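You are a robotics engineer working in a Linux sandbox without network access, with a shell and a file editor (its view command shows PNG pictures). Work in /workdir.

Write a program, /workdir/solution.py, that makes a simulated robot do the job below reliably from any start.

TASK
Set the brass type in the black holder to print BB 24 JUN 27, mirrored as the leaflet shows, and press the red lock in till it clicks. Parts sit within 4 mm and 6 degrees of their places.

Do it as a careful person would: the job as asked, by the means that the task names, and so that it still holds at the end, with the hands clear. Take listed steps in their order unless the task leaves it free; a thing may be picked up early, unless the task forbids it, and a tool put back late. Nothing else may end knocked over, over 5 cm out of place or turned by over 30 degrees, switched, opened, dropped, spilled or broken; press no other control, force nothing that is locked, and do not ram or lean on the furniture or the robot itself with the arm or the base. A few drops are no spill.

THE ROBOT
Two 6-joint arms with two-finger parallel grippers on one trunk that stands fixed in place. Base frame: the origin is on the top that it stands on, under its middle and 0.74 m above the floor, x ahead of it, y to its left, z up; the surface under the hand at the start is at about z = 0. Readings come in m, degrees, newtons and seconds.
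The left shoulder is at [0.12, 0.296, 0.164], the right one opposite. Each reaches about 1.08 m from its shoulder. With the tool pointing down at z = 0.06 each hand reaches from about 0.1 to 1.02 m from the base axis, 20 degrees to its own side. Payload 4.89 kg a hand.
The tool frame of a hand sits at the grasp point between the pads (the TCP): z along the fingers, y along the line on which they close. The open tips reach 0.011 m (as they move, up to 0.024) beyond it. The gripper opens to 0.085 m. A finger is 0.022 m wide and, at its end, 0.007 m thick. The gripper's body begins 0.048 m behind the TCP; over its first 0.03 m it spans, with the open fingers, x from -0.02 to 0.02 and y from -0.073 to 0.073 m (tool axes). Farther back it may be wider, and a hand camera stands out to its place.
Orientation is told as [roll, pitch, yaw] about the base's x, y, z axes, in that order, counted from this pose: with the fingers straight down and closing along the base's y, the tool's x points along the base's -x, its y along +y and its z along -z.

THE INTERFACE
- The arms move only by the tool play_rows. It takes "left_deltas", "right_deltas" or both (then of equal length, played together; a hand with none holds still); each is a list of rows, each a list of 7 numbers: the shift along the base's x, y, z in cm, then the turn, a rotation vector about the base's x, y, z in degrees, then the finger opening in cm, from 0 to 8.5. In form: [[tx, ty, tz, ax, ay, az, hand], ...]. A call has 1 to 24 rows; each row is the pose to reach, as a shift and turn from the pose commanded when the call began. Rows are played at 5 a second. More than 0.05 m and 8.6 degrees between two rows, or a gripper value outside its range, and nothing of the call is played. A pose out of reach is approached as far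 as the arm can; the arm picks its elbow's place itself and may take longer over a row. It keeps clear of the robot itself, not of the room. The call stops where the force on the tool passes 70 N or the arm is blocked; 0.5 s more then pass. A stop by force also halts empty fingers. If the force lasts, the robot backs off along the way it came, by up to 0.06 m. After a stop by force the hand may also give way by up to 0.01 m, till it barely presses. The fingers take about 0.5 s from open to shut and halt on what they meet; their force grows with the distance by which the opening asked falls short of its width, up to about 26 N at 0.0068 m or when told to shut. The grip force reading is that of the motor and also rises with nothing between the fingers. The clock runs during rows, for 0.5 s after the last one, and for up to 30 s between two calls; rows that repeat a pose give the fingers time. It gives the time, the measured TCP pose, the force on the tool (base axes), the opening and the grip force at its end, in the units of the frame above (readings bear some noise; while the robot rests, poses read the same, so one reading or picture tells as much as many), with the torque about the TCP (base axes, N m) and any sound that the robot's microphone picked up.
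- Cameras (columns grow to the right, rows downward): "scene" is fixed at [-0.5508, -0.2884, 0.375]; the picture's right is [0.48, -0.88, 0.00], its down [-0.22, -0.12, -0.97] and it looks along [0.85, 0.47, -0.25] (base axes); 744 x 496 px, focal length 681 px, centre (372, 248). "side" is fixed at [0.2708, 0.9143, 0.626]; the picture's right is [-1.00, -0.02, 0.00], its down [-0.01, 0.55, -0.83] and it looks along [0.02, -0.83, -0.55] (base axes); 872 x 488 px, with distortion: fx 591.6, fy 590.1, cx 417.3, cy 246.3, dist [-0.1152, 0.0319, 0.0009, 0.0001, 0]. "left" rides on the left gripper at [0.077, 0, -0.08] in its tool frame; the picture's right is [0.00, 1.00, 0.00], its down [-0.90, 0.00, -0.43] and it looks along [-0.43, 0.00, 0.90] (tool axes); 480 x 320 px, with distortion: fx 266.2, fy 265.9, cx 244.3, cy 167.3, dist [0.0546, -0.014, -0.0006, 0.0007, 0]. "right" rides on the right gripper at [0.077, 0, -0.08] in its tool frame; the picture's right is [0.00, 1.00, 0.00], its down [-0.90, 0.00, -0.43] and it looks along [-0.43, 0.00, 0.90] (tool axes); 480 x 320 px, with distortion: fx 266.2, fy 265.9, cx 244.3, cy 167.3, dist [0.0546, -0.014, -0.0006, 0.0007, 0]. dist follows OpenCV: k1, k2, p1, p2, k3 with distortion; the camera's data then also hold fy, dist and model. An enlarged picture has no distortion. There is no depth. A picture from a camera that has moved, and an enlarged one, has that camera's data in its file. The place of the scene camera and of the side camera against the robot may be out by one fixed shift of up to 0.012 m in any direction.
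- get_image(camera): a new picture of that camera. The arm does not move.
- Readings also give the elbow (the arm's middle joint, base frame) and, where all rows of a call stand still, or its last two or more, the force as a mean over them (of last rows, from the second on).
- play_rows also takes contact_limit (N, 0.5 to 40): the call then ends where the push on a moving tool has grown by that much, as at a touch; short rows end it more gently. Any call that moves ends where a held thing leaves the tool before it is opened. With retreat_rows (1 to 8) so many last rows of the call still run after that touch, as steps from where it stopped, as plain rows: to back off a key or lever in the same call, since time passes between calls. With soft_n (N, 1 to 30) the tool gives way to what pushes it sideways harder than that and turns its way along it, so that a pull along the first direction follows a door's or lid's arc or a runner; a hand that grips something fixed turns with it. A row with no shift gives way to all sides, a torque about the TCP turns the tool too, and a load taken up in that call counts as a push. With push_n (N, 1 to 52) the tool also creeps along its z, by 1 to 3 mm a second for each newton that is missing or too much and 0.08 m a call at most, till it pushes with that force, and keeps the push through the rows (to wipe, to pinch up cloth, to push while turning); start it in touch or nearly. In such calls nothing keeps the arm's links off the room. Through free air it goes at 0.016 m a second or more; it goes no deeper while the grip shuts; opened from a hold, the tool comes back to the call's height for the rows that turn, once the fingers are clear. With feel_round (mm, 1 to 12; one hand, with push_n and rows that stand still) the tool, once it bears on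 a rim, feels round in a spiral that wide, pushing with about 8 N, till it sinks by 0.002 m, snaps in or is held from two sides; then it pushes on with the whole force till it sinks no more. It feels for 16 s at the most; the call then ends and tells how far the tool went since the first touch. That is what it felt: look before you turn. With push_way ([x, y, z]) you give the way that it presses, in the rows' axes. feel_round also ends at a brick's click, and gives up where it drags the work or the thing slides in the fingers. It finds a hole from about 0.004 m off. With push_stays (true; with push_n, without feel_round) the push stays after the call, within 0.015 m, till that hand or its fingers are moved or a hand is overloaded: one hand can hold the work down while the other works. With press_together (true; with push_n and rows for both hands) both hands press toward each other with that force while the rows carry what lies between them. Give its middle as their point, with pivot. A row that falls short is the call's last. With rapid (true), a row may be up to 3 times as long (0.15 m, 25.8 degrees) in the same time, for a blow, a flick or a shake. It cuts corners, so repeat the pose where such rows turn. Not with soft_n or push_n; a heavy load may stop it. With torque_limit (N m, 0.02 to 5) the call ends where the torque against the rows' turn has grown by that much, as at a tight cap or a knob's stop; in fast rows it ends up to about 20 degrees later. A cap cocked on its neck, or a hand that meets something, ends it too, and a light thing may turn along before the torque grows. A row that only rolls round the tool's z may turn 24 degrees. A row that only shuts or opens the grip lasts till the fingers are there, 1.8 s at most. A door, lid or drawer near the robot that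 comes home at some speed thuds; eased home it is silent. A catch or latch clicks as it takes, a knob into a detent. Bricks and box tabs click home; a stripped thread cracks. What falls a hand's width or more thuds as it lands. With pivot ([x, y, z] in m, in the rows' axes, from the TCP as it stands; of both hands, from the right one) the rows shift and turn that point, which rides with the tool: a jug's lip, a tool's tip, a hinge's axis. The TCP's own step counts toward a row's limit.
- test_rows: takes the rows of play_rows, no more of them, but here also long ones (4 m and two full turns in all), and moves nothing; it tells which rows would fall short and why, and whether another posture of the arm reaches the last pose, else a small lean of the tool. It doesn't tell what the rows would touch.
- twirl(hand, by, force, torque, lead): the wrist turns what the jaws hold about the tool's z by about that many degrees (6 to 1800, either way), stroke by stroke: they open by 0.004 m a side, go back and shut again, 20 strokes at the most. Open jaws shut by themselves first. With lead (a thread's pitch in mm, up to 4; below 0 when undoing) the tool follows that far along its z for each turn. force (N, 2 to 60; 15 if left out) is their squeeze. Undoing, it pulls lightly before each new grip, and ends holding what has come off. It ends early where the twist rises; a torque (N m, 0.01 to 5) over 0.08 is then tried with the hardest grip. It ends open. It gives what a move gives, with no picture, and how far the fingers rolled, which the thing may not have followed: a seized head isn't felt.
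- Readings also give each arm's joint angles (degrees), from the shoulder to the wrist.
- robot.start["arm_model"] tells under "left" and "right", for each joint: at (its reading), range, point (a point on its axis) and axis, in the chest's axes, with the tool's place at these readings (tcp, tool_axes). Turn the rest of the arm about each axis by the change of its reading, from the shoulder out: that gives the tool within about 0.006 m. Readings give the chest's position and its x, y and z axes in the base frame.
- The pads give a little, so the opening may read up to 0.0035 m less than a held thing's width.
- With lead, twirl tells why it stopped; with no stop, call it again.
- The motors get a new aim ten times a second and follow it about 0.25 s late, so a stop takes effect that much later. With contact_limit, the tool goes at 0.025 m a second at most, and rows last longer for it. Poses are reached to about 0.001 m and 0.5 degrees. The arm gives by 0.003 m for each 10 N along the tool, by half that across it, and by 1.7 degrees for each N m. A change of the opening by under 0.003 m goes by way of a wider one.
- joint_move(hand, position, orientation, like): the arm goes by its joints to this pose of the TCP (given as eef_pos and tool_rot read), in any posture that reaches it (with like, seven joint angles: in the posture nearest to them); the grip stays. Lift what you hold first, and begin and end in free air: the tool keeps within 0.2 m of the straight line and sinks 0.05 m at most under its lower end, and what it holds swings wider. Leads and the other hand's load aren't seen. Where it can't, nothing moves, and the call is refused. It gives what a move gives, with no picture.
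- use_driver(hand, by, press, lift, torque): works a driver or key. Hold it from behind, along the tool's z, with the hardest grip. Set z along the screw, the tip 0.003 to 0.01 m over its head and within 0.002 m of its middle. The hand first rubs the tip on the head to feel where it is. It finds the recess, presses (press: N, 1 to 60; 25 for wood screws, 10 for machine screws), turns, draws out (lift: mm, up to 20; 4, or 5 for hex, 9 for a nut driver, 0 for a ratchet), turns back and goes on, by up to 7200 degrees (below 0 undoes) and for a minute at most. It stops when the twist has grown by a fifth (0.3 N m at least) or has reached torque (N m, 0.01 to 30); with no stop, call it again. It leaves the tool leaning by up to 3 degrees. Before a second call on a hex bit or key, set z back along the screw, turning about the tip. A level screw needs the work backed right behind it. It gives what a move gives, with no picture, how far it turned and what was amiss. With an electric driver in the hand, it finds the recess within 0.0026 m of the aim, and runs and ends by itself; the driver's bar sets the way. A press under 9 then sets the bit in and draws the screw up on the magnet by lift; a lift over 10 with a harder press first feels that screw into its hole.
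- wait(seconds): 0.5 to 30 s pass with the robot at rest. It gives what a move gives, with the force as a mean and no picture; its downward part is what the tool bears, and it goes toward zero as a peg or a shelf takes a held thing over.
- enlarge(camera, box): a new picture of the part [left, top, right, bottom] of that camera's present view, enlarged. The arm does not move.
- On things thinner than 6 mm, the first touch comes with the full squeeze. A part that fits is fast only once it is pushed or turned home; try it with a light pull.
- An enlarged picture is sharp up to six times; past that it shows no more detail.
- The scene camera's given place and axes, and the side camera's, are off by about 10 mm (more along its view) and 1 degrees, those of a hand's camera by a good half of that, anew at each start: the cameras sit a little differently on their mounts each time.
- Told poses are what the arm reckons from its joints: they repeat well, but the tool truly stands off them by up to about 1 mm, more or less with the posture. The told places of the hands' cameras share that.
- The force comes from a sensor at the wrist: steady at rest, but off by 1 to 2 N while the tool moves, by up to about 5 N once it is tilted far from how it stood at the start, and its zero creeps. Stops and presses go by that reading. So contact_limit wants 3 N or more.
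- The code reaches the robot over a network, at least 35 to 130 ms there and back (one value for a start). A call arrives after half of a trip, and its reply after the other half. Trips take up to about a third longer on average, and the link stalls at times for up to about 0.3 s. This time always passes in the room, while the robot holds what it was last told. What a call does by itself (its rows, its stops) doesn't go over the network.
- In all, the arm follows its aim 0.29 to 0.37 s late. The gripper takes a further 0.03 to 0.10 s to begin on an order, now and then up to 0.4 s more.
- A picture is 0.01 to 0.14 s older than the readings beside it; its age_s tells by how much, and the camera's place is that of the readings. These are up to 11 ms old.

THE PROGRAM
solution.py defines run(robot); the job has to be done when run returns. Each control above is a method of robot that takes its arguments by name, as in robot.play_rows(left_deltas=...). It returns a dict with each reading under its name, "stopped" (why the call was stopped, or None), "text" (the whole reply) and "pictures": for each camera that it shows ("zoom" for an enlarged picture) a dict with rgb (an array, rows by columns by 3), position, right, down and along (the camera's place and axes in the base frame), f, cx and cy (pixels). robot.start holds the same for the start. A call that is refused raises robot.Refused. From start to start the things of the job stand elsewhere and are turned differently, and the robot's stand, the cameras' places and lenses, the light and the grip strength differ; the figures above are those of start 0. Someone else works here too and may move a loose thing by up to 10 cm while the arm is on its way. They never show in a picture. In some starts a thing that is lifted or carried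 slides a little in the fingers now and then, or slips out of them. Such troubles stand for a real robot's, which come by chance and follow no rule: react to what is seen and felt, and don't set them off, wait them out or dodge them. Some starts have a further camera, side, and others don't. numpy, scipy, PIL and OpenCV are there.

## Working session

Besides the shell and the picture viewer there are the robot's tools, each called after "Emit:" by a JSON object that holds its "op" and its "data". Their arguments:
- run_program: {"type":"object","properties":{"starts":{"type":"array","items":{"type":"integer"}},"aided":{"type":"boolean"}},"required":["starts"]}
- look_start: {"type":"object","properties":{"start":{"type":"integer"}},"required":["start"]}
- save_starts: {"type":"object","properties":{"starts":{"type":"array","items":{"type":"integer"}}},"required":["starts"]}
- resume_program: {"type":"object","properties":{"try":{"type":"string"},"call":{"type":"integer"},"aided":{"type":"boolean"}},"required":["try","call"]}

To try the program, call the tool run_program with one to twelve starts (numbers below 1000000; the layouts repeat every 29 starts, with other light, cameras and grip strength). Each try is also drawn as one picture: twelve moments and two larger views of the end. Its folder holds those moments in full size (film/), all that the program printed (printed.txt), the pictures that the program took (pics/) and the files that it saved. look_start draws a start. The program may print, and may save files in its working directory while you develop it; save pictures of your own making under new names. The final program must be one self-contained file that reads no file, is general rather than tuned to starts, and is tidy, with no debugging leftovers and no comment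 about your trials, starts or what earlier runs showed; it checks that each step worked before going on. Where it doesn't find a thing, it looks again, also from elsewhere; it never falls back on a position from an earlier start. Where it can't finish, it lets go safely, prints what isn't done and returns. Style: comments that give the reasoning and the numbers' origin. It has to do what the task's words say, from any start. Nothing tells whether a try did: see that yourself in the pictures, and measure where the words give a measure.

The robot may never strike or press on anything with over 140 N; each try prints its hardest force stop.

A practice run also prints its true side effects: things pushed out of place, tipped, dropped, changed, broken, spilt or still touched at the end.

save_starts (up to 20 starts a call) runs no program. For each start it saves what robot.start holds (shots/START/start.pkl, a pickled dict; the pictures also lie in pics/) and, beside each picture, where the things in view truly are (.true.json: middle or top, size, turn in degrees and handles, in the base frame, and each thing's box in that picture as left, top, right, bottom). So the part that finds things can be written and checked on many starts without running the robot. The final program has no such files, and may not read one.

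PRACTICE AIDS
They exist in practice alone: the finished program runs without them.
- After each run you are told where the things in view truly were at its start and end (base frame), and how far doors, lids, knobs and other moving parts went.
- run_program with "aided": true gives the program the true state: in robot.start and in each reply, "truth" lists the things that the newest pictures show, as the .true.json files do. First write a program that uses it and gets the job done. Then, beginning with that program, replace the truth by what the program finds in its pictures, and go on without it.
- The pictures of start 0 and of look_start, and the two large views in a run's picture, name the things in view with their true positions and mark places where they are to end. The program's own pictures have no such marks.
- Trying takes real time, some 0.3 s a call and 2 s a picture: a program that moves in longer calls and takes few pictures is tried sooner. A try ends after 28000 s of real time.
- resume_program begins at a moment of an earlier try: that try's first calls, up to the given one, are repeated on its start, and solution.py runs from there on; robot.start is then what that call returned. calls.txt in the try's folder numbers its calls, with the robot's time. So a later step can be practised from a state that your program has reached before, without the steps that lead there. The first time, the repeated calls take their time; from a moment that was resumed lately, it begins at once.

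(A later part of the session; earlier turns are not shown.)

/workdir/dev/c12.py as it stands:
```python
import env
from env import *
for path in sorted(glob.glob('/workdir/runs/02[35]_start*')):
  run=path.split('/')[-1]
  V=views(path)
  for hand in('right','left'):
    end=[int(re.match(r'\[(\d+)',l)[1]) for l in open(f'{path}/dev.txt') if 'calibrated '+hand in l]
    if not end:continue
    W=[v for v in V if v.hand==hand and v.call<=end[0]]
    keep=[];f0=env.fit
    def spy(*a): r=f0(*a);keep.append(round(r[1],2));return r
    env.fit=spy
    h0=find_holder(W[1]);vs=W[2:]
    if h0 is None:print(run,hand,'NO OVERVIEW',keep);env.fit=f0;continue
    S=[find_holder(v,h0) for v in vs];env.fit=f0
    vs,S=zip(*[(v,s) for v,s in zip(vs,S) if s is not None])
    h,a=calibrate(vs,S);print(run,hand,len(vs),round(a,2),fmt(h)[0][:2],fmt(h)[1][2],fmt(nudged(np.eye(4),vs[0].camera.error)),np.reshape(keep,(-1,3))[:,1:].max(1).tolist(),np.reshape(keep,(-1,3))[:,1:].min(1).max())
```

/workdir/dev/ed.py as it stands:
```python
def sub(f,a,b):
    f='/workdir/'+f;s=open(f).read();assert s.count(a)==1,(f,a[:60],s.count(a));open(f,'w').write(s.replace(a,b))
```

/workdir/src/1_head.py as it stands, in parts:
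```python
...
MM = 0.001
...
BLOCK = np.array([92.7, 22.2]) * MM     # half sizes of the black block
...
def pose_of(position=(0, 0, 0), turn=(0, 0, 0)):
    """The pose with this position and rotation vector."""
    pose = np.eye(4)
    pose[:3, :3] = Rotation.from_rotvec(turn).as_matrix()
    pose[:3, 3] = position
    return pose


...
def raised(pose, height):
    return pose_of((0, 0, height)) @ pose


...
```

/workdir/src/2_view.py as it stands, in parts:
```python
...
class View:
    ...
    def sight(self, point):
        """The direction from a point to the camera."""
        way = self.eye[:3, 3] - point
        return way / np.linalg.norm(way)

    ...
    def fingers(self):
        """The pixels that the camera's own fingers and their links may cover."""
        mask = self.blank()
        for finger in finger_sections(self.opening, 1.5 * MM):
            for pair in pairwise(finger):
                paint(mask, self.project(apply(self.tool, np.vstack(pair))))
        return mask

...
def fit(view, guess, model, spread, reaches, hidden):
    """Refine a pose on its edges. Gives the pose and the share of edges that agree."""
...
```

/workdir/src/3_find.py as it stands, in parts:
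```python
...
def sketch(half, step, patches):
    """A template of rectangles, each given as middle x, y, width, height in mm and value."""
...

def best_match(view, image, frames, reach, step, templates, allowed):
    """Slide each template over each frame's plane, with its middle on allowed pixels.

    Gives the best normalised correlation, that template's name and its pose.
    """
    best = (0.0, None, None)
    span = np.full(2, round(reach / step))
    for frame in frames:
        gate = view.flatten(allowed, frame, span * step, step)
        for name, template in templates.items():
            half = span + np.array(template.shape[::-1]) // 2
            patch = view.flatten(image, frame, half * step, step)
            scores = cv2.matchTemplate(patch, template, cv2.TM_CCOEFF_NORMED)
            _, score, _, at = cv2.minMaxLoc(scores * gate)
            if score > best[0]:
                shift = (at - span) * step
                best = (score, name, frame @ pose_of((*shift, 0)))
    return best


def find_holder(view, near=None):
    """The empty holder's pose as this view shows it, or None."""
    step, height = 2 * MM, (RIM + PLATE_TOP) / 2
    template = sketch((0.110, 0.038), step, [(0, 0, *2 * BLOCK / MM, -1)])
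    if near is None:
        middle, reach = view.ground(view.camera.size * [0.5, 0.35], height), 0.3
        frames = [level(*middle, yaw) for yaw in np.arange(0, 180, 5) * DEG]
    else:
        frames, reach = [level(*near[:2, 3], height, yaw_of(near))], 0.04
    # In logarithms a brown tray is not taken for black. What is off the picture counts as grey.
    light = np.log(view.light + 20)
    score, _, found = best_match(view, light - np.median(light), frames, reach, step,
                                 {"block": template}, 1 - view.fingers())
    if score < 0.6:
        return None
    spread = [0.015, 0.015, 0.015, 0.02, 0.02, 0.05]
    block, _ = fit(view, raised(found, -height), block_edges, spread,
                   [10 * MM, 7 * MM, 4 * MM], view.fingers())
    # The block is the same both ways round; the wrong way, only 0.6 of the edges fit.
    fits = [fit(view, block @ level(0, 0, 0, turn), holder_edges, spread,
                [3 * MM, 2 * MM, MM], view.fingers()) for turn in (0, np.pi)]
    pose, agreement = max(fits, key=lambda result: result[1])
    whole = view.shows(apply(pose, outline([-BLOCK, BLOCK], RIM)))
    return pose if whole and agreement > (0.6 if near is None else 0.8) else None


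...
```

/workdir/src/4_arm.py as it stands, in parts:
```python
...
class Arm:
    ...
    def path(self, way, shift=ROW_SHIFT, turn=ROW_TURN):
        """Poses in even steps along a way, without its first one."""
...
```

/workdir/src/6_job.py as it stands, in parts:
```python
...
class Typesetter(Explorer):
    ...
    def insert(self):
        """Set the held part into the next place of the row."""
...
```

View /tmp/a.png

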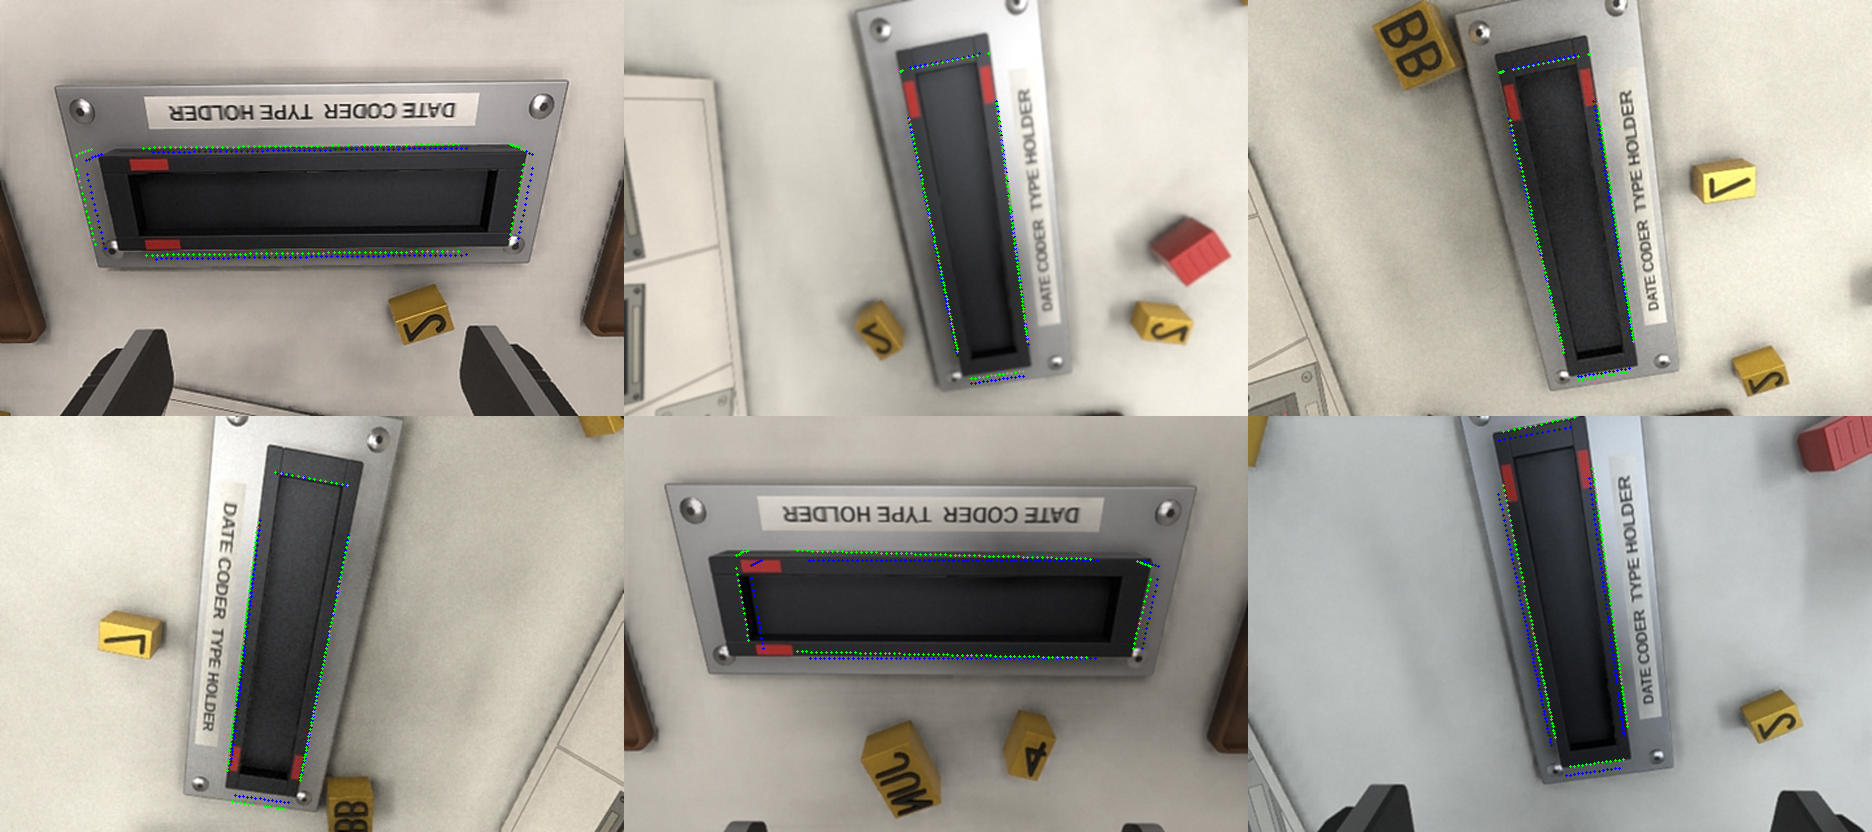

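```bash
cd /workdir; python3 - <<'E'
import sys;sys.path.insert(0,'dev')
from ed import sub
F='src/3_find.py'
sub(F,'''    template = sketch((0.110, 0.038), step, [(0, 0, *2 * BLOCK / MM, -1)])
''','''    # The block's length seems to vary: its end walls show, and the camera may be 15 mm off.
    templates = {scale: sketch((0.116, 0.038), step, [(0, 0, *2 * BLOCK / MM * [scale, 1], -1)])
                 for scale in (0.94, 1, 1.05, 1.1)}
''')
sub(F,'''frames, reach, step,
                                 {"block": template}, 1 - view.fingers())''','''frames, reach, step, templates,
                                 1 - view.fingers())''')
E
cd dev; timeout 560 python3 c12.py
```

```text
023_start0 right 5 0.98 [324.11, -0.37] -89.83 ([0.34, 4.15, -8.71], [0.3, -0.06, 0.46]) [0.86, 0.99, 0.59, 0.99, 0.99, 0.99, 0.98] 0.6
023_start0 left 6 0.94 [324.57, -0.24] -89.85 ([-5.5, -2.85, 0.01], [0.32, 0.18, -0.06]) [0.74, 0.95, 0.98, 0.94, 0.94, 0.95, 0.91] 0.6
023_start1 right 6 0.97 [274.89, -49.08] -89.88 ([3.38, -0.28, -11.21], [0.18, -0.54, 0.44]) [0.73, 1.0, 1.0, 0.99, 1.0, 0.98, 0.97] 0.65
023_start1 left 5 0.95 [273.65, -49.12] -90.06 ([-2.78, 2.88, 5.07], [-0.18, -0.63, -0.3]) [0.72, 0.98, 0.98, 0.97, 0.97, 0.95, 0.94] 0.62
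023_start3 right 6 0.97 [325.66, 99.44] -89.95 ([-7.08, -1.85, -7.34], [-0.33, -0.46, -0.56]) [0.88, 1.0, 0.99, 0.97, 0.98, 0.98, 0.99] 0.63
023_start3 left 5 0.99 [325.42, 99.39] -90.08 ([-1.69, 2.89, -15.27], [-0.27, 0.7, 0.27]) [0.92, 0.99, 0.56, 0.99, 1.0, 0.97, 0.99] 0.6
023_start5 right 6 0.96 [324.55, 50.18] -89.82 ([2.5, -3.02, 0.02], [-0.0, 0.12, 0.2]) [0.84, 0.99, 0.99, 0.99, 0.99, 0.97, 0.96] 0.59
023_start5 left 6 0.98 [326.5, 48.63] -90.1 ([2.3, -3.04, 2.74], [-0.06, -0.24, -0.4]) [0.93, 0.99, 0.99, 0.98, 1.0, 0.98, 0.99] 0.61
025_start10 right 6 0.98 [324.47, -100.37] -89.57 ([-1.3, -0.86, 5.42], [-1.09, 0.11, -0.38]) [0.94, 1.0, 1.0, 0.99, 0.98, 0.99, 0.99] 0.64
025_start10 left 6 0.98 [324.92, -101.25] -90.4 ([-7.14, -1.4, -4.56], [-0.18, -0.2, 0.14]) [0.93, 1.0, 1.0, 0.99, 0.99, 0.98, 0.98] 0.61
025_start11 right 6 0.83 [324.53, 100.63] -89.91 ([2.83, -5.34, 7.29], [-0.06, -0.07, 0.51]) [0.86, 1.0, 1.0, 0.97, 0.98, 0.95, 0.97] 0.62
025_start11 left 6 0.96 [323.69, 100.66] -90.69 ([3.39, -2.68, -2.28], [0.34, -0.43, 1.05]) [0.88, 0.99, 0.99, 0.99, 0.99, 0.94, 0.94] 0.64
025_start2 right 6 0.96 [324.33, 99.01] -89.55 ([0.69, -0.34, -2.48], [0.2, 0.85, -0.0]) [0.9, 1.0, 1.0, 0.96, 0.98, 0.97, 0.95] 0.6
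025_start2 left 6 0.96 [325.78, 99.28] -89.78 ([10.12, -5.01, 2.19], [0.14, -0.31, 0.64]) [0.92, 0.99, 0.99, 1.0, 1.0, 0.99, 0.99] 0.61
025_start4 right 6 0.97 [325.53, -49.27] -90.31 ([2.49, 3.49, -2.68], [-0.38, -0.06, 0.58]) [0.79, 1.0, 1.0, 0.97, 0.98, 0.98, 0.95] 0.62
025_start4 left 5 0.93 [324.45, -49.73] -90.42 ([1.53, -4.47, 4.83], [0.06, -0.39, 0.91]) [0.78, 0.99, 1.0, 0.66, 0.95, 0.94, 0.91] 0.62
025_start6 right 6 0.98 [325.0, -100.56] -90.57 ([1.58, -4.33, 6.67], [0.16, -0.06, 0.74]) [0.91, 0.99, 0.99, 0.99, 0.99, 0.99, 0.97] 0.61
025_start6 left 6 0.97 [325.79, -100.87] -90.45 ([3.58, -1.88, -7.75], [0.11, -0.62, 0.65]) [0.85, 0.99, 0.99, 0.97, 0.98, 0.97, 0.95] 0.6
025_start7 right 6 0.95 [325.6, 0.06] -89.94 ([-7.65, -1.22, -2.39], [0.29, -0.15, -0.33]) [0.78, 1.0, 1.0, 0.95, 0.97, 0.97, 0.97] 0.58
025_start7 left 6 0.96 [324.26, 0.85] -90.07 ([-1.02, 1.04, 8.66], [-0.32, -0.06, -0.39]) [0.82, 0.99, 1.0, 0.96, 0.98, 0.98, 0.95] 0.63
025_start8 right 6 0.99 [325.13, 101.11] -90.13 ([0.8, 1.46, 7.36], [-0.4, -0.7, 0.29]) [0.93, 1.0, 1.0, 1.0, 1.0, 1.0, 0.99] 0.67
025_start8 left 4 0.97 [324.06, 100.2] -90.16 ([-2.57, -9.13, 9.49], [0.71, -0.08, -0.15]) [0.92, 0.99, 0.56, 0.67, 1.0, 0.96, 0.97] 0.55
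025_start9 right 6 0.97 [274.88, 1.16] -90.01 ([-3.05, 0.83, -0.78], [-0.06, -0.01, -0.51]) [0.74, 0.99, 0.99, 0.96, 0.98, 0.98, 0.97] 0.6
025_start9 left 5 0.76 [273.95, 2.46] -88.8 ([-5.21, 5.59, -1.42], [-0.33, 0.14, -1.93]) [0.76, 0.99, 0.99, 0.97, 0.98, 0.96, 0.95] 0.62
```

```bash
cd /workdir; python3 - <<'E'
import sys;sys.path.insert(0,'dev')
from ed import sub
F='src/3_find.py'
sub(F,'''    block, _ = fit(view, raised(found, -height), block_edges, spread,
                   [10 * MM, 7 * MM, 4 * MM], view.fingers())
''','''    guesses = [pose_of(view.sight(found[:3, 3]) * nearer) @ raised(found, -height)
               for nearer in np.array([-16, -8, 0, 8, 16]) * MM]
    block, _ = max((fit(view, guess, block_edges, spread, [6 * MM, 4 * MM, 2 * MM], view.fingers())
                    for guess in guesses), key=lambda result: result[1])
''')
sub(F,'''[3 * MM, 2 * MM, MM], view.fingers()) for turn''','''[2 * MM, 1.5 * MM, MM], view.fingers()) for turn''')
sub('dev/c12.py',"np.reshape(keep,(-1,3))[:,1:].max(1).tolist(),np.reshape(keep,(-1,3))[:,1:].min(1).max()","np.reshape(keep,(-1,7))[:,5:].max(1).tolist(),np.reshape(keep,(-1,7))[:,5:].min(1).max()")
E
cd dev; time timeout 560 python3 c12.py
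```

```text
023_start0 right 5 0.99 [324.02, -0.37] -89.73 ([0.6, 4.32, -8.86], [0.33, -0.08, 0.35]) [0.86, 0.99, 1.0, 0.99, 0.99, 0.99, 0.72] 0.58
023_start0 left 6 0.94 [324.57, -0.24] -89.85 ([-5.5, -2.85, 0.01], [0.32, 0.18, -0.06]) [0.81, 0.95, 0.98, 0.94, 0.94, 0.94, 0.91] 0.59
023_start1 right 6 0.97 [274.89, -49.08] -89.88 ([3.38, -0.28, -11.21], [0.18, -0.54, 0.44]) [0.73, 1.0, 1.0, 0.99, 1.0, 0.98, 0.97] 0.65
023_start1 left 5 0.95 [273.65, -49.12] -90.06 ([-2.78, 2.88, 5.07], [-0.18, -0.63, -0.3]) [0.71, 0.98, 0.98, 0.97, 0.97, 0.95, 0.94] 0.62
023_start3 right 5 0.98 [325.8, 99.47] -89.79 ([-6.51, -1.71, -7.32], [-0.33, -0.51, -0.74]) [0.88, 1.0, 0.99, 0.7, 0.98, 0.98, 0.99] 0.62
023_start3 left 6 0.98 [325.44, 99.41] -90.32 ([-1.54, 2.41, -15.15], [-0.35, 0.64, 0.5]) [0.92, 0.99, 1.0, 0.99, 1.0, 0.97, 0.99] 0.6
023_start5 right 6 0.96 [324.55, 50.18] -89.82 ([2.5, -3.02, 0.02], [-0.0, 0.12, 0.2]) [0.85, 0.99, 0.99, 0.99, 0.99, 0.97, 0.96] 0.58
023_start5 left 6 0.98 [326.5, 48.63] -90.1 ([2.3, -3.04, 2.74], [-0.06, -0.24, -0.4]) [0.93, 0.99, 0.99, 0.98, 1.0, 0.98, 0.99] 0.56
025_start10 right 6 0.98 [324.47, -100.37] -89.57 ([-1.3, -0.86, 5.42], [-1.09, 0.11, -0.38]) [0.93, 1.0, 1.0, 0.99, 0.98, 0.99, 0.99] 0.64
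025_start10 left 6 0.98 [324.92, -101.25] -90.4 ([-7.14, -1.4, -4.56], [-0.18, -0.2, 0.14]) [0.93, 1.0, 1.0, 0.99, 0.99, 0.98, 0.97] 0.61
025_start11 right 6 0.83 [324.53, 100.63] -89.91 ([2.83, -5.34, 7.29], [-0.06, -0.07, 0.51]) [0.86, 1.0, 1.0, 0.97, 0.98, 0.95, 0.97] 0.62
025_start11 left 6 0.96 [323.69, 100.65] -90.69 ([3.39, -2.68, -2.28], [0.34, -0.43, 1.05]) [0.89, 0.99, 0.99, 0.99, 0.99, 0.94, 0.94] 0.64
025_start2 right 6 0.96 [324.33, 99.01] -89.55 ([0.69, -0.34, -2.48], [0.2, 0.85, -0.0]) [0.9, 1.0, 1.0, 0.96, 0.98, 0.97, 0.95] 0.57
025_start2 left 6 0.96 [325.78, 99.28] -89.78 ([10.12, -5.01, 2.19], [0.14, -0.3, 0.64]) [0.91, 0.99, 0.99, 1.0, 1.0, 0.99, 0.99] 0.58
025_start4 right 6 0.97 [325.53, -49.27] -90.31 ([2.49, 3.49, -2.68], [-0.38, -0.06, 0.58]) [0.77, 1.0, 1.0, 0.97, 0.98, 0.98, 0.95] 0.59
025_start4 left 5 0.93 [324.45, -49.73] -90.42 ([1.53, -4.47, 4.83], [0.06, -0.39, 0.91]) [0.76, 0.99, 1.0, 0.66, 0.95, 0.94, 0.91] 0.62
025_start6 right 6 0.98 [325.0, -100.56] -90.57 ([1.58, -4.33, 6.67], [0.16, -0.06, 0.74]) [0.91, 0.99, 0.99, 0.99, 0.99, 0.99, 0.97] 0.58
025_start6 left 6 0.97 [325.79, -100.87] -90.45 ([3.58, -1.88, -7.75], [0.11, -0.62, 0.65]) [0.85, 0.99, 0.99, 0.97, 0.98, 0.97, 0.95] 0.56
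025_start7 right 5 0.97 [325.52, -0.01] -89.81 ([-8.19, -1.31, -2.41], [0.28, -0.06, -0.44]) [0.77, 1.0, 1.0, 0.68, 0.97, 0.97, 0.97] 0.58
025_start7 left 6 0.96 [324.26, 0.85] -90.07 ([-1.02, 1.04, 8.66], [-0.32, -0.06, -0.39]) [0.82, 0.99, 1.0, 0.96, 0.98, 0.98, 0.95] 0.63
025_start8 right 6 0.99 [325.13, 101.11] -90.13 ([0.8, 1.46, 7.36], [-0.4, -0.7, 0.29]) [0.93, 1.0, 1.0, 1.0, 1.0, 1.0, 0.99] 0.67
025_start8 left 6 0.97 [324.11, 100.23] -90.2 ([-2.38, -10.21, 9.48], [0.52, -0.11, -0.12]) [0.92, 0.99, 0.99, 0.97, 1.0, 0.96, 0.96] 0.59
025_start9 right 5 0.97 [274.87, 1.17] -89.93 ([-3.09, 0.82, -0.85], [-0.06, 0.01, -0.58]) [0.74, 0.99, 0.99, 0.71, 0.98, 0.98, 0.97] 0.58
025_start9 left 5 0.76 [273.94, 2.45] -88.99 ([-5.22, 5.59, -1.42], [-0.33, 0.11, -1.75]) [0.76, 0.99, 0.99, 0.97, 0.98, 0.96, 0.95] 0.62
real	0m36.183s
user	0m37.656s
sys	0m0.512s
```

```bash
cd /workdir; ls; wc -l src/*; cat mk.sh; cat src/1_head.py src/2_view.py
```

```text
dev
dump.py
maps.py
mk.sh
pics
runs
sheet.py
shots
solution.py
src
start0
  204 src/1_head.py
  289 src/2_view.py
  357 src/3_find.py
  175 src/4_arm.py
  184 src/5_bench.py
  526 src/6_job.py
 1735 total
#!/bin/sh
# build solution.py: "dev" keeps the debugging lines and the recorder
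cd /workdir
if [ "$1" = dev ]; then cat src/*.py dev/rec.py > solution.py
else cat src/*.py | grep -v '# DEV$' | python3 -c "import sys,re;print(re.sub(r'\n{4,}','\n\n\n',sys.stdin.read()),end='')" > solution.py; fi
python3 -c "import solution" && rm -rf __pycache__
"""Set the date coder's brass type to print BB 24 JUN 27 and press the red lock home.

The hand cameras do all the seeing. Each is first calibrated on the holder, which is
screwed to the table. Every part is then read by its raised glyph, gripped across its
28 mm, measured again in the fingers together with the pocket, and lowered in by touch.
Lengths are in metres and angles in radians unless a comment says otherwise; a pose is
a 4 x 4 matrix in the base frame.
"""
import re
from dataclasses import dataclass
from functools import lru_cache, partial
from itertools import pairwise, product

import cv2
import numpy as np
from scipy import ndimage
from scipy.optimize import least_squares, minimize
from scipy.spatial.transform import Rotation

MM = 0.001
DEG = np.pi / 180

# ---------------------------------------------------------------------------------------
# The things of the job. Their sizes were measured in enlarged hand-camera pictures.
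# ---------------------------------------------------------------------------------------

# Part frame: origin in the middle, x along the line of print, y to the top of the
# letters, z out of the printing face.
LOCK = "lock"
WIDTH = {"2": 16, "3": 16, "4": 16, "5": 16, "7": 16, "BB": 30,
         "JAN": 44, "JUN": 44, "JUL": 44, LOCK: 20}
SIZE = {kind: np.array([width, 28, 34 if kind == LOCK else 26]) * MM
        for kind, width in WIDTH.items()}
SLUGS = [kind for kind in WIDTH if kind != LOCK]

# Steps 2 to 8 of the leaflet: from the holder's plain end to its red marks.
ROW = ["7", "2", "JUN", "4", "2", "BB", LOCK]

# Holder frame: origin on the table under the pocket's middle, x towards the red marks,
# y away from the label. A part stands right when its frame is parallel to this one.
POCKET = np.array([81.3, 14.75]) * MM    # half length, half width
BLOCK = np.array([92.7, 22.2]) * MM     # half sizes of the black block
PLATE = np.array([[-114, -49], [114, 39]]) * MM
LABEL = np.array([[-75, -45], [75, -30.9]]) * MM
MARKS = [np.array([[62.5, y - 2.42], [78.8, y + 2.42]]) * MM for y in (-18.6, 18.6)]
SCREWS = np.array(list(product((-104, 104), (-39, 29), [10.15]))) * MM
PLATE_TOP, FLOOR, RIM, MARK_TOP = 8 * MM, 16 * MM, 26 * MM, 27 * MM
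TRAY_FLOOR = 5 * MM

# The leaflet leans back at 60 degrees on a flat foot. Its frame: origin in the middle of
# the line where the sheet's plane meets the table, x along the print, y to the back.
LEAFLET_SLOPE = 60 * DEG
LEAFLET = np.array([420, 198, 265]) * MM

STROKE, RELIEF = 2.4 * MM, 1.9 * MM      # width and height of a glyph's strokes
BEVEL = 0.2 * MM                        # rounded corners make a body look this much smaller
WEDGE = 3 * MM, 6 * MM                   # the lock's foot is chamfered this far in and up


def prism(profile, half_depth):
    """The corners of a profile in x and z, anticlockwise, at both its ends in y."""
    return np.array([[(x, y, z) for x, z in profile] for y in (-half_depth, half_depth)])


def body(kind):
    """The prism that has a part's colour: all of it but a slug's black strokes."""
    x, y, z = SIZE[kind] / 2 - BEVEL
    if kind == LOCK:
        right = [(x - WEDGE[0], -z), (x, WEDGE[1] - z), (x, z)]
    else:
        right = [(x, -z - BEVEL), (x, z + BEVEL - RELIEF)]
    return prism(right + [(-x, z) for x, z in reversed(right)], y)


def arc(x, y, rx, ry, start, end):
    """Points on an elliptic arc, from start to end degrees."""
    angles = np.linspace(start, end, 9) * DEG
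    return list(zip(x + rx * np.cos(angles), y + ry * np.sin(angles)))


# The middle lines of the strokes, mirrored as they stand on the slugs. The spare
# slugs are listed too, so that each is read as what it is and not as its nearest likeness.
LETTER_PITCH, FONT_UNIT = 13.7, 0.98 * MM
FONT = {
    "2": [arc(0, 5.3, 4.3, 4.35, 6, 200) + [(4.3, -9.65), (-4.3, -9.65)]],
    "3": [arc(0.1, 5.1, 3.85, 4.55, 20, 270), arc(0.1, -4.55, 4.35, 5.1, 90, 340)],
    "4": [[(-2.65, -9.65), (-2.65, 9.65), (4.25, -4.3), (-4.9, -4.3)]],
    "5": [[(-3.65, 9.65), (3.25, 9.65), (3.65, 0.9)] + arc(0.1, -3.6, 4.35, 6.0, 87, 336)],
    "7": [[(4.3, 9.65), (-4.3, 9.65), (1.75, -9.65)]],
    "A": [[(-4.35, -9.65), (0, 9.65), (4.35, -9.65)], [(-3, -3.9), (3, -3.9)]],
    "B": [[(4.4, 0.55)] + arc(0.6, 5.1, 4.2, 4.55, 270, 90) + [(4.4, 9.65), (4.4, -9.65)]
          + arc(0.5, -4.55, 4.7, 5.1, 270, 90)],
    "J": [[(-3.75, 9.65)] + arc(0.35, -4.9, 4.1, 4.75, 180, 355)],
    "L": [[(4.3, 9.65), (4.3, -9.65), (-4.35, -9.65)]],
    "N": [[(-4.35, 9.65), (-4.35, -9.65), (4.35, 9.65), (4.35, -9.65)]],
    "U": [[(-4.35, 9.65)] + arc(0, -4.9, 4.35, 4.75, 180, 360) + [(4.35, 9.65)]],
}


# ---------------------------------------------------------------------------------------
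# Poses
# ---------------------------------------------------------------------------------------

def pose_of(position=(0, 0, 0), turn=(0, 0, 0)):
    """The pose with this position and rotation vector."""
    pose = np.eye(4)
    pose[:3, :3] = Rotation.from_rotvec(turn).as_matrix()
    pose[:3, 3] = position
    return pose


def level(x, y, z, yaw):
    return pose_of((x, y, z), (0, 0, yaw))


def nudged(pose, step):
    """The pose shifted by step[:3] and turned by step[3:], both in its own axes."""
    return pose @ pose_of(step[:3], step[3:6])


def raised(pose, height):
    return pose_of((0, 0, height)) @ pose


def apply(pose, points):
    return np.asarray(points) @ pose[:3, :3].T + pose[:3, 3]


def inverse(pose):
    return np.linalg.inv(pose)


def turn_of(pose):
    return Rotation.from_matrix(pose[:3, :3]).as_rotvec()


def yaw_of(pose):
    return np.arctan2(pose[1, 0], pose[0, 0])


def wrap(angle):
    return (angle + np.pi) % (2 * np.pi) - np.pi


def apart(a, b):
    """The level distance between two poses."""
    return np.linalg.norm(a[:2, 3] - b[:2, 3])


def between(a, b):
    """How far two poses are from each other, and the angle between them."""
    off = inverse(a) @ b
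    return np.linalg.norm(off[:3, 3]), np.linalg.norm(turn_of(off))


# The turns that bring each face of a part down, the upright one first.
FACES = [pose_of(turn=np.array(turn) * DEG) for turn in
         [(0, 0, 0), (90, 0, 0), (0, 90, 0), (-90, 0, 0), (0, -90, 0), (180, 0, 0)]]


def resting_face(pose):
    return max(FACES, key=lambda face: face[2, :3] @ pose[2, :3])


def is_upright(pose):
    return resting_face(pose) is FACES[0]


def corners(size):
    return np.array(list(product((-0.5, 0.5), repeat=3))) * size


def outline(box, z):
    """The corners of a level rectangle, anticlockwise."""
    (x0, y0), (x1, y1) = box
    return np.array([(x0, y0, z), (x1, y0, z), (x1, y1, z), (x0, y1, z)])


def box_distance(points, pose, size):
    """How far the points are from a box; below zero inside it."""
    beyond = np.abs(apply(inverse(pose), points)) - np.asarray(size) / 2
    return (np.linalg.norm(np.maximum(beyond, 0), axis=-1)
            + np.minimum(beyond.max(axis=-1), 0))


def tip_reach(opening):
    """How far the fingertips stand beyond the TCP, found by touching the table with them."""
    return np.interp(opening, [0.028, 0.038, 0.050, 0.085], [0.0237, 0.0227, 0.0207, 0.011])


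def finger_sections(opening, padding=0.0):
    """For each finger, the corners of its cross sections from tip to palm, in tool axes."""
    inner, tip = opening / 2 / MM, tip_reach(opening) / MM
    # Half width, inner y, outer y and z in mm, as the side camera shows the gripper.
    sections = [(11, inner, inner + 8, tip + padding / MM), (12, inner, inner + 14, tip - 14),
                (13.5, inner, inner + 19, tip - 32), (19.5, inner - 3, inner + 40, tip - 44),
                (20, 5, 73, -48), (20, 5, 73, -78)]
    pad = padding / MM
    return np.array([[[(x * (half + pad), side * y, z) for x in (-1, 1) for y in (near, far + pad)]
                      for half, near, far, z in sections] for side in (-1, 1)]) * MM


def fmt(pose):  # DEV
    return (pose[:3, 3] * 1000).round(2).tolist(), (turn_of(pose) / DEG).round(2).tolist()  # DEV


# ---------------------------------------------------------------------------------------
# Pictures and edge fitting
# ---------------------------------------------------------------------------------------

def camera_pose(picture):
    axes = np.stack([picture["right"], picture["down"], picture["along"]], axis=1)
    return pose_of(picture["position"], Rotation.from_matrix(axes).as_rotvec())


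def paint(image, pixels, value=1):
    """Fill the convex hull of these pixel positions, to a sixteenth of a pixel."""
    fine = np.clip(np.asarray(pixels) * 16, -1e6, 1e6).round().astype(np.int32)
    cv2.fillConvexPoly(image, cv2.convexHull(fine), value, shift=4)
    return image


class Camera:
    """A hand camera: its told mount on the tool, and what calibration adds to that."""

    def __init__(self, picture, tool):
        self.mount = inverse(tool) @ camera_pose(picture)
        self.f, self.centre = picture["f"], np.array([picture["cx"], picture["cy"]])
        self.size = np.array(picture["rgb"].shape[1::-1])
        self.error = np.zeros(6)
        self.balance = np.ones(3)

    def learn_colour_cast(self, rgb):
        """The brighter half of a wide view is nearly all bare table, which is grey."""
        light = rgb.mean(axis=2)
        table = np.median(rgb[(light >= np.median(light)) & (light < 245)], axis=0)
        if np.isfinite(table).all():
            self.balance = table.mean() / np.maximum(table, 1)


class View:
    """An enlarged, and so undistorted, picture from a hand camera."""

    def __init__(self, picture, camera, opening):
        self.rgb = picture["rgb"]
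        self.f = picture["f"]
        self.centre = np.array([picture["cx"], picture["cy"]]) - 0.5
        self.camera, self.opening = camera, opening
        self.told = camera_pose(picture)
        self.tool = self.told @ inverse(camera.mount)

    @property
    def eye(self):
        return nudged(self.told, self.camera.error)

    @property
    def colour(self):
        return (self.rgb * self.camera.balance).astype(np.float32)

    def project(self, points, eye=None):
        seen = apply(inverse(self.eye if eye is None else eye), points)
        return seen[..., :2] / np.maximum(seen[..., 2:], 0.01) * self.f + self.centre

    def ground(self, pixels, z):
        """Where the rays through these pixels meet the level z."""
        eye, flat = self.eye, (np.asarray(pixels, float) - self.centre) / self.f
        rays = flat @ eye[:3, :2].T + eye[:3, 2]
        return eye[:3, 3] + rays * (z - eye[2, 3]) / np.minimum(rays[..., 2:], -0.05)

    @property
    def light(self):
        """Brightness without blue, in which brass stands out best from its black strokes."""
        return self.colour[..., :2].mean(axis=2)

    def pixel_size(self, points):
        return np.linalg.norm(points - self.eye[:3, 3], axis=-1) / self.f

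    def sight(self, point):
        """The direction from a point to the camera."""
        way = self.eye[:3, 3] - point
        return way / np.linalg.norm(way)

    def blank(self):
        return np.zeros(self.rgb.shape[:2], np.uint8)

    def silhouette(self, pose, size):
        return paint(self.blank(), self.project(apply(pose, corners(size))))

    def fingers(self):
        """The pixels that the camera's own fingers and their links may cover."""
        mask = self.blank()
        for finger in finger_sections(self.opening, 1.5 * MM):
            for pair in pairwise(finger):
                paint(mask, self.project(apply(self.tool, np.vstack(pair))))
        return mask

    def shows(self, points):
        """Whether all these points lie in the picture and clear of the fingers."""
        cols, rows = self.project(points).round().astype(int).T
        inside = (cols >= 0) & (rows >= 0) & (cols < self.rgb.shape[1]) & (rows < self.rgb.shape[0])
        return bool(inside.all() and not self.fingers()[rows, cols].any())

    def flatten(self, image, pose, half, step):
        """The image as it lies on a pose's x-y plane: x runs with the columns, y with the rows."""
        cols, rows = np.round(np.asarray(half) / step).astype(int)
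        to_plane = [[step, 0, -cols * step], [0, step, -rows * step], [0, 0, 0], [0, 0, 1]]
        lens = [[self.f, 0, self.centre[0]], [0, self.f, self.centre[1]], [0, 0, 1]]
        warp = lens @ (inverse(self.eye) @ pose)[:3] @ to_plane
        return cv2.warpPerspective(image, warp, (2 * cols + 1, 2 * rows + 1),
                                   flags=cv2.INTER_LINEAR | cv2.WARP_INVERSE_MAP)


def grid(half, step):
    """The x and y of each pixel of a flattened image."""
    counts = np.round(np.asarray(half) / step).astype(int)
    return np.stack(np.meshgrid(*[np.arange(-n, n + 1) * step for n in counts]), axis=-1)


# How a model edge shows: as a mix of red, green and blue that grows outwards across it.
# With ANY, it shows as a change of colour in whatever direction.
DARK, RED, BRASS, ANY = (0.5, 0.5, 0.0), (-1.0, 0.5, 0.5), (0.25, -1.0, 0.75), (0.0, 0.0, 0.0)


def edge(start, end, inner, mix, spacing):
    """Samples along a straight edge, as rows of point, direction, inner point and mix."""
    length = np.linalg.norm(end - start)
    shares = np.linspace(0.12, 0.88, max(3, int(length / spacing)))
    return np.array([[*(start + share * (end - start)), *(end - start) / length, *inner, *mix]
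                     for share in shares])


def prism_edges(ends, eye, contour_mix, crease_mix, spacing):
    """The edges of a prism that show from eye. Blunt creases don't."""
    sides = np.roll(ends[0], -1, axis=0) - ends[0]
    normals = np.cross([0, 1, 0], sides) / np.linalg.norm(sides, axis=1, keepdims=True)
    facing = np.sum((eye - ends[0]) * normals, axis=1) > 0
    caps = eye[1] < ends[0, 0, 1], eye[1] > ends[1, 0, 1]
    edges = []
    for i in range(len(sides)):
        edges += [(end[i - 1], end[i], facing[i - 1], cap) for end, cap in zip(ends, caps)]
        if facing[i - 1] != facing[i] or normals[i - 1] @ normals[i] < 0.7:
            edges.append((*ends[:, i], facing[i - 1], facing[i]))
    return np.vstack([edge(start, end, ends.mean(axis=(0, 1)), mix, spacing)
                      for start, end, *faces in edges
                      if (mix := (None, contour_mix, crease_mix)[sum(faces)])])


def block_edges(eye):
    """The holder's black block against its grey plate."""
    profile = outline([(-BLOCK[0], PLATE_TOP), (BLOCK[0], RIM)], 0)[:, :2]
    return prism_edges(prism(profile, BLOCK[1]), eye, DARK, None, 3 * MM)


def holder_edges(eye):
    """The block, the red marks, the label and the screws' sockets."""
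    found = [block_edges(eye)]
    for box, z, mix, spacing in [(MARKS[0], MARK_TOP, RED, MM), (MARKS[1], MARK_TOP, RED, MM),
                                 (LABEL, PLATE_TOP, ANY, 4 * MM)]:
        ring = outline(box, z)
        found += [edge(ring[i - 1], ring[i], ring.mean(axis=0), mix, spacing) for i in range(4)]
    for screw, angle in product(SCREWS, np.arange(12) * 30 * DEG):
        out = np.array([np.cos(angle), np.sin(angle), 0])
        found.append([*(screw + 1.7 * MM * out), -out[1], out[0], 0, *screw, *DARK])
    return np.vstack(found)


@lru_cache(None)
def draw_glyphs(kind, step, margin=0.0):
    """A slug's face, less a margin: 1 on the strokes, 0 on brass."""
    points = grid(SIZE[kind][:2] / 2 - margin, step)
    nearest = np.full(points.shape[:2], np.inf)
    for index, letter in enumerate(kind):
        shift = ((len(kind) - 1) / 2 - index) * LETTER_PITCH
        for stroke in FONT[letter]:
            line = (np.array(stroke) + [shift, 0]) * FONT_UNIT
            for a, b in zip(line, line[1:]):
                share = np.clip((points - a) @ (b - a) / ((b - a) @ (b - a)), 0, 1)
                gap = np.linalg.norm(points - a - share[..., None] * (b - a), axis=-1)
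                nearest = np.minimum(nearest, gap)
    return np.clip((STROKE / 2 - nearest) / step + 0.5, 0, 1).astype(np.float32)


@lru_cache(None)
def glyph_contour(kind):
    """Points about 1 mm apart round the strokes, and the outward normals there."""
    step = 0.1 * MM
    face = ndimage.gaussian_filter(draw_glyphs(kind, step), 1.5)
    rings = cv2.findContours((face > 0.5).astype(np.uint8), cv2.RETR_LIST,
                             cv2.CHAIN_APPROX_NONE)[0]
    pixels = np.vstack([ring[::9, 0] for ring in rings])
    at = tuple(pixels.T[::-1])
    slope = np.stack([g[at] for g in np.gradient(face)[::-1]], axis=1)
    steepness = np.linalg.norm(slope, axis=1, keepdims=True)
    normals = -slope / steepness
    exact = pixels + normals * (face[at][:, None] - 0.5) / steepness
    return (exact - (np.array(face.shape[::-1]) - 1) / 2) * step, normals


def glyph_edges(kind, eye):
    """A stroke's flank is black too, so on the eye's side the edge lies at its foot."""
    points, normals = glyph_contour(kind)
    if eye[2] < SIZE[kind][2] / 2:
        return np.empty((0, 12))
    facing = np.sum((eye[:2] - points) * normals, axis=1) > 0
    z, flat = SIZE[kind][2] / 2 - RELIEF * facing, np.zeros(len(points))
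    return np.column_stack([points, z, -normals[:, 1], normals[:, 0], flat,
                            points - normals * MM, z, np.tile(DARK, (len(points), 1))])


def part_edges(kind, eye):
    if kind == LOCK:
        return prism_edges(body(kind), eye, RED, ANY, MM)
    return np.vstack([prism_edges(body(kind), eye, BRASS, ANY, MM), glyph_edges(kind, eye)])


class Matches:
    """Where a model's edges really lie in a view, sought within reach of a guessed pose."""

    def __init__(self, view, pose, model, reach, hidden):
        edges = model(apply(inverse(pose), view.eye[:3, 3]))
        at, ahead, inner = (view.project(apply(pose, points)) for points in
                            (edges[:, :3], edges[:, :3] + MM * edges[:, 3:6], edges[:, 6:9]))
        along = (ahead - at) / np.linalg.norm(ahead - at, axis=1, keepdims=True)
        across = along[:, ::-1] * [1, -1]
        across *= np.where(np.sum((at - inner) * across, axis=1) < 0, -1, 1)[:, None]
        scale = view.pixel_size(apply(pose, edges[:, :3]))
        span = max(2.0, reach / np.median(scale)) if len(edges) else 2.0

        # Colour profiles across each edge, in half pixels, each the mean of three lines.
        steps = np.arange(-int(2 * span) - 6, int(2 * span) + 7) / 2
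        lines = (at[:, None] + steps[:, None] * across[:, None]).astype(np.float32)
        colour = view.colour
        profiles = np.mean([cv2.remap(colour, lines + (shift * along[:, None]).astype(np.float32),
                                      None, cv2.INTER_LINEAR) for shift in (-1, 0, 1)], axis=0)
        slopes = 2 * ndimage.gaussian_filter1d(profiles, 2.0, axis=1, order=1)
        mix = edges[:, None, 9:]
        strength = np.where(mix.any(axis=2), np.sum(slopes * mix, axis=2),
                            np.linalg.norm(slopes, axis=2) / np.sqrt(3))

        # The strongest step wins, with a lean to the nearer one.
        peaks = (strength >= np.roll(strength, 1, 1)) & (strength >= np.roll(strength, -1, 1))
        favour = np.where(np.abs(steps) <= span, 1 - 0.5 * (steps / span) ** 2, 0)
        best = np.clip(np.argmax(strength * peaks * favour, axis=1), 1, len(steps) - 2)
        before, top, after = (strength[np.arange(len(best)), best + i] for i in (-1, 0, 1))
        fraction = 0.25 * (before - after) / np.minimum(before - 2 * top + after, -1e-6)
        offset = steps[best] + np.clip(fraction, -0.25, 0.25)

        shown = cv2.remap(1 - hidden, lines[:, [len(steps) // 2]], None, cv2.INTER_NEAREST) > 0
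        inside = np.all((lines[:, [0, -1]] > 1) & (lines[:, [0, -1]] < view.camera.size - 2),
                        axis=(1, 2))
        visible = inside & shown[:, 0]
        good = visible & (top > 1.5) & (np.abs(steps[best]) <= span)   # 1.5: above the grain
        self.view, self.sought = view, int(visible.sum())
        self.points, self.across, self.scale = edges[good, :3], across[good], scale[good]
        self.found = (at + offset[:, None] * across)[good]

    def misfit(self, pose, eye=None):
        """For each edge sample, how far the model at this pose lies from it."""
        miss = self.view.project(apply(pose, self.points), eye) - self.found
        return np.sum(miss * self.across, axis=1) * self.scale

    def agreement(self, pose):
        """The share of the edges in sight that fit to within 0.3 mm or one pixel."""
        fits = np.abs(self.misfit(pose)) < np.maximum(0.3 * MM, self.scale)
        return fits.sum() / max(self.sought, 20)


def solve(misfit, spread, tolerance, start=None):
    """The step that fits best, where each of its numbers is expected within its spread.

    Edges that miss by much more than the tolerance count less and less (Cauchy weights),
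    since shadows, glints and other things also make edges.
    """
    spread = np.asarray(spread, float)
    units = np.zeros(len(spread)) if start is None else start / spread
    for _ in range(6):
        miss = misfit(units * spread)
        slopes = np.stack([(misfit((units + 0.01 * axis) * spread) - miss) / 0.01
                           for axis in np.eye(len(spread))], axis=1)
        weights = 1 / (tolerance ** 2 + miss ** 2) / 4   # neighbouring samples err alike
        units -= np.linalg.solve(slopes.T @ (slopes * weights[:, None]) + np.eye(len(spread)),
                                 slopes.T @ (miss * weights) + units)
    return units * spread


def fit(view, guess, model, spread, reaches, hidden):
    """Refine a pose on its edges. Gives the pose and the share of edges that agree."""
    step = np.zeros(6)
    for reach in reaches:
        matches = Matches(view, nudged(guess, step), model, reach, hidden)
        step = solve(lambda s: matches.misfit(nudged(guess, s)), spread, reach / 5, step)
    pose = nudged(guess, step)
    return pose, matches.agreement(pose)
```

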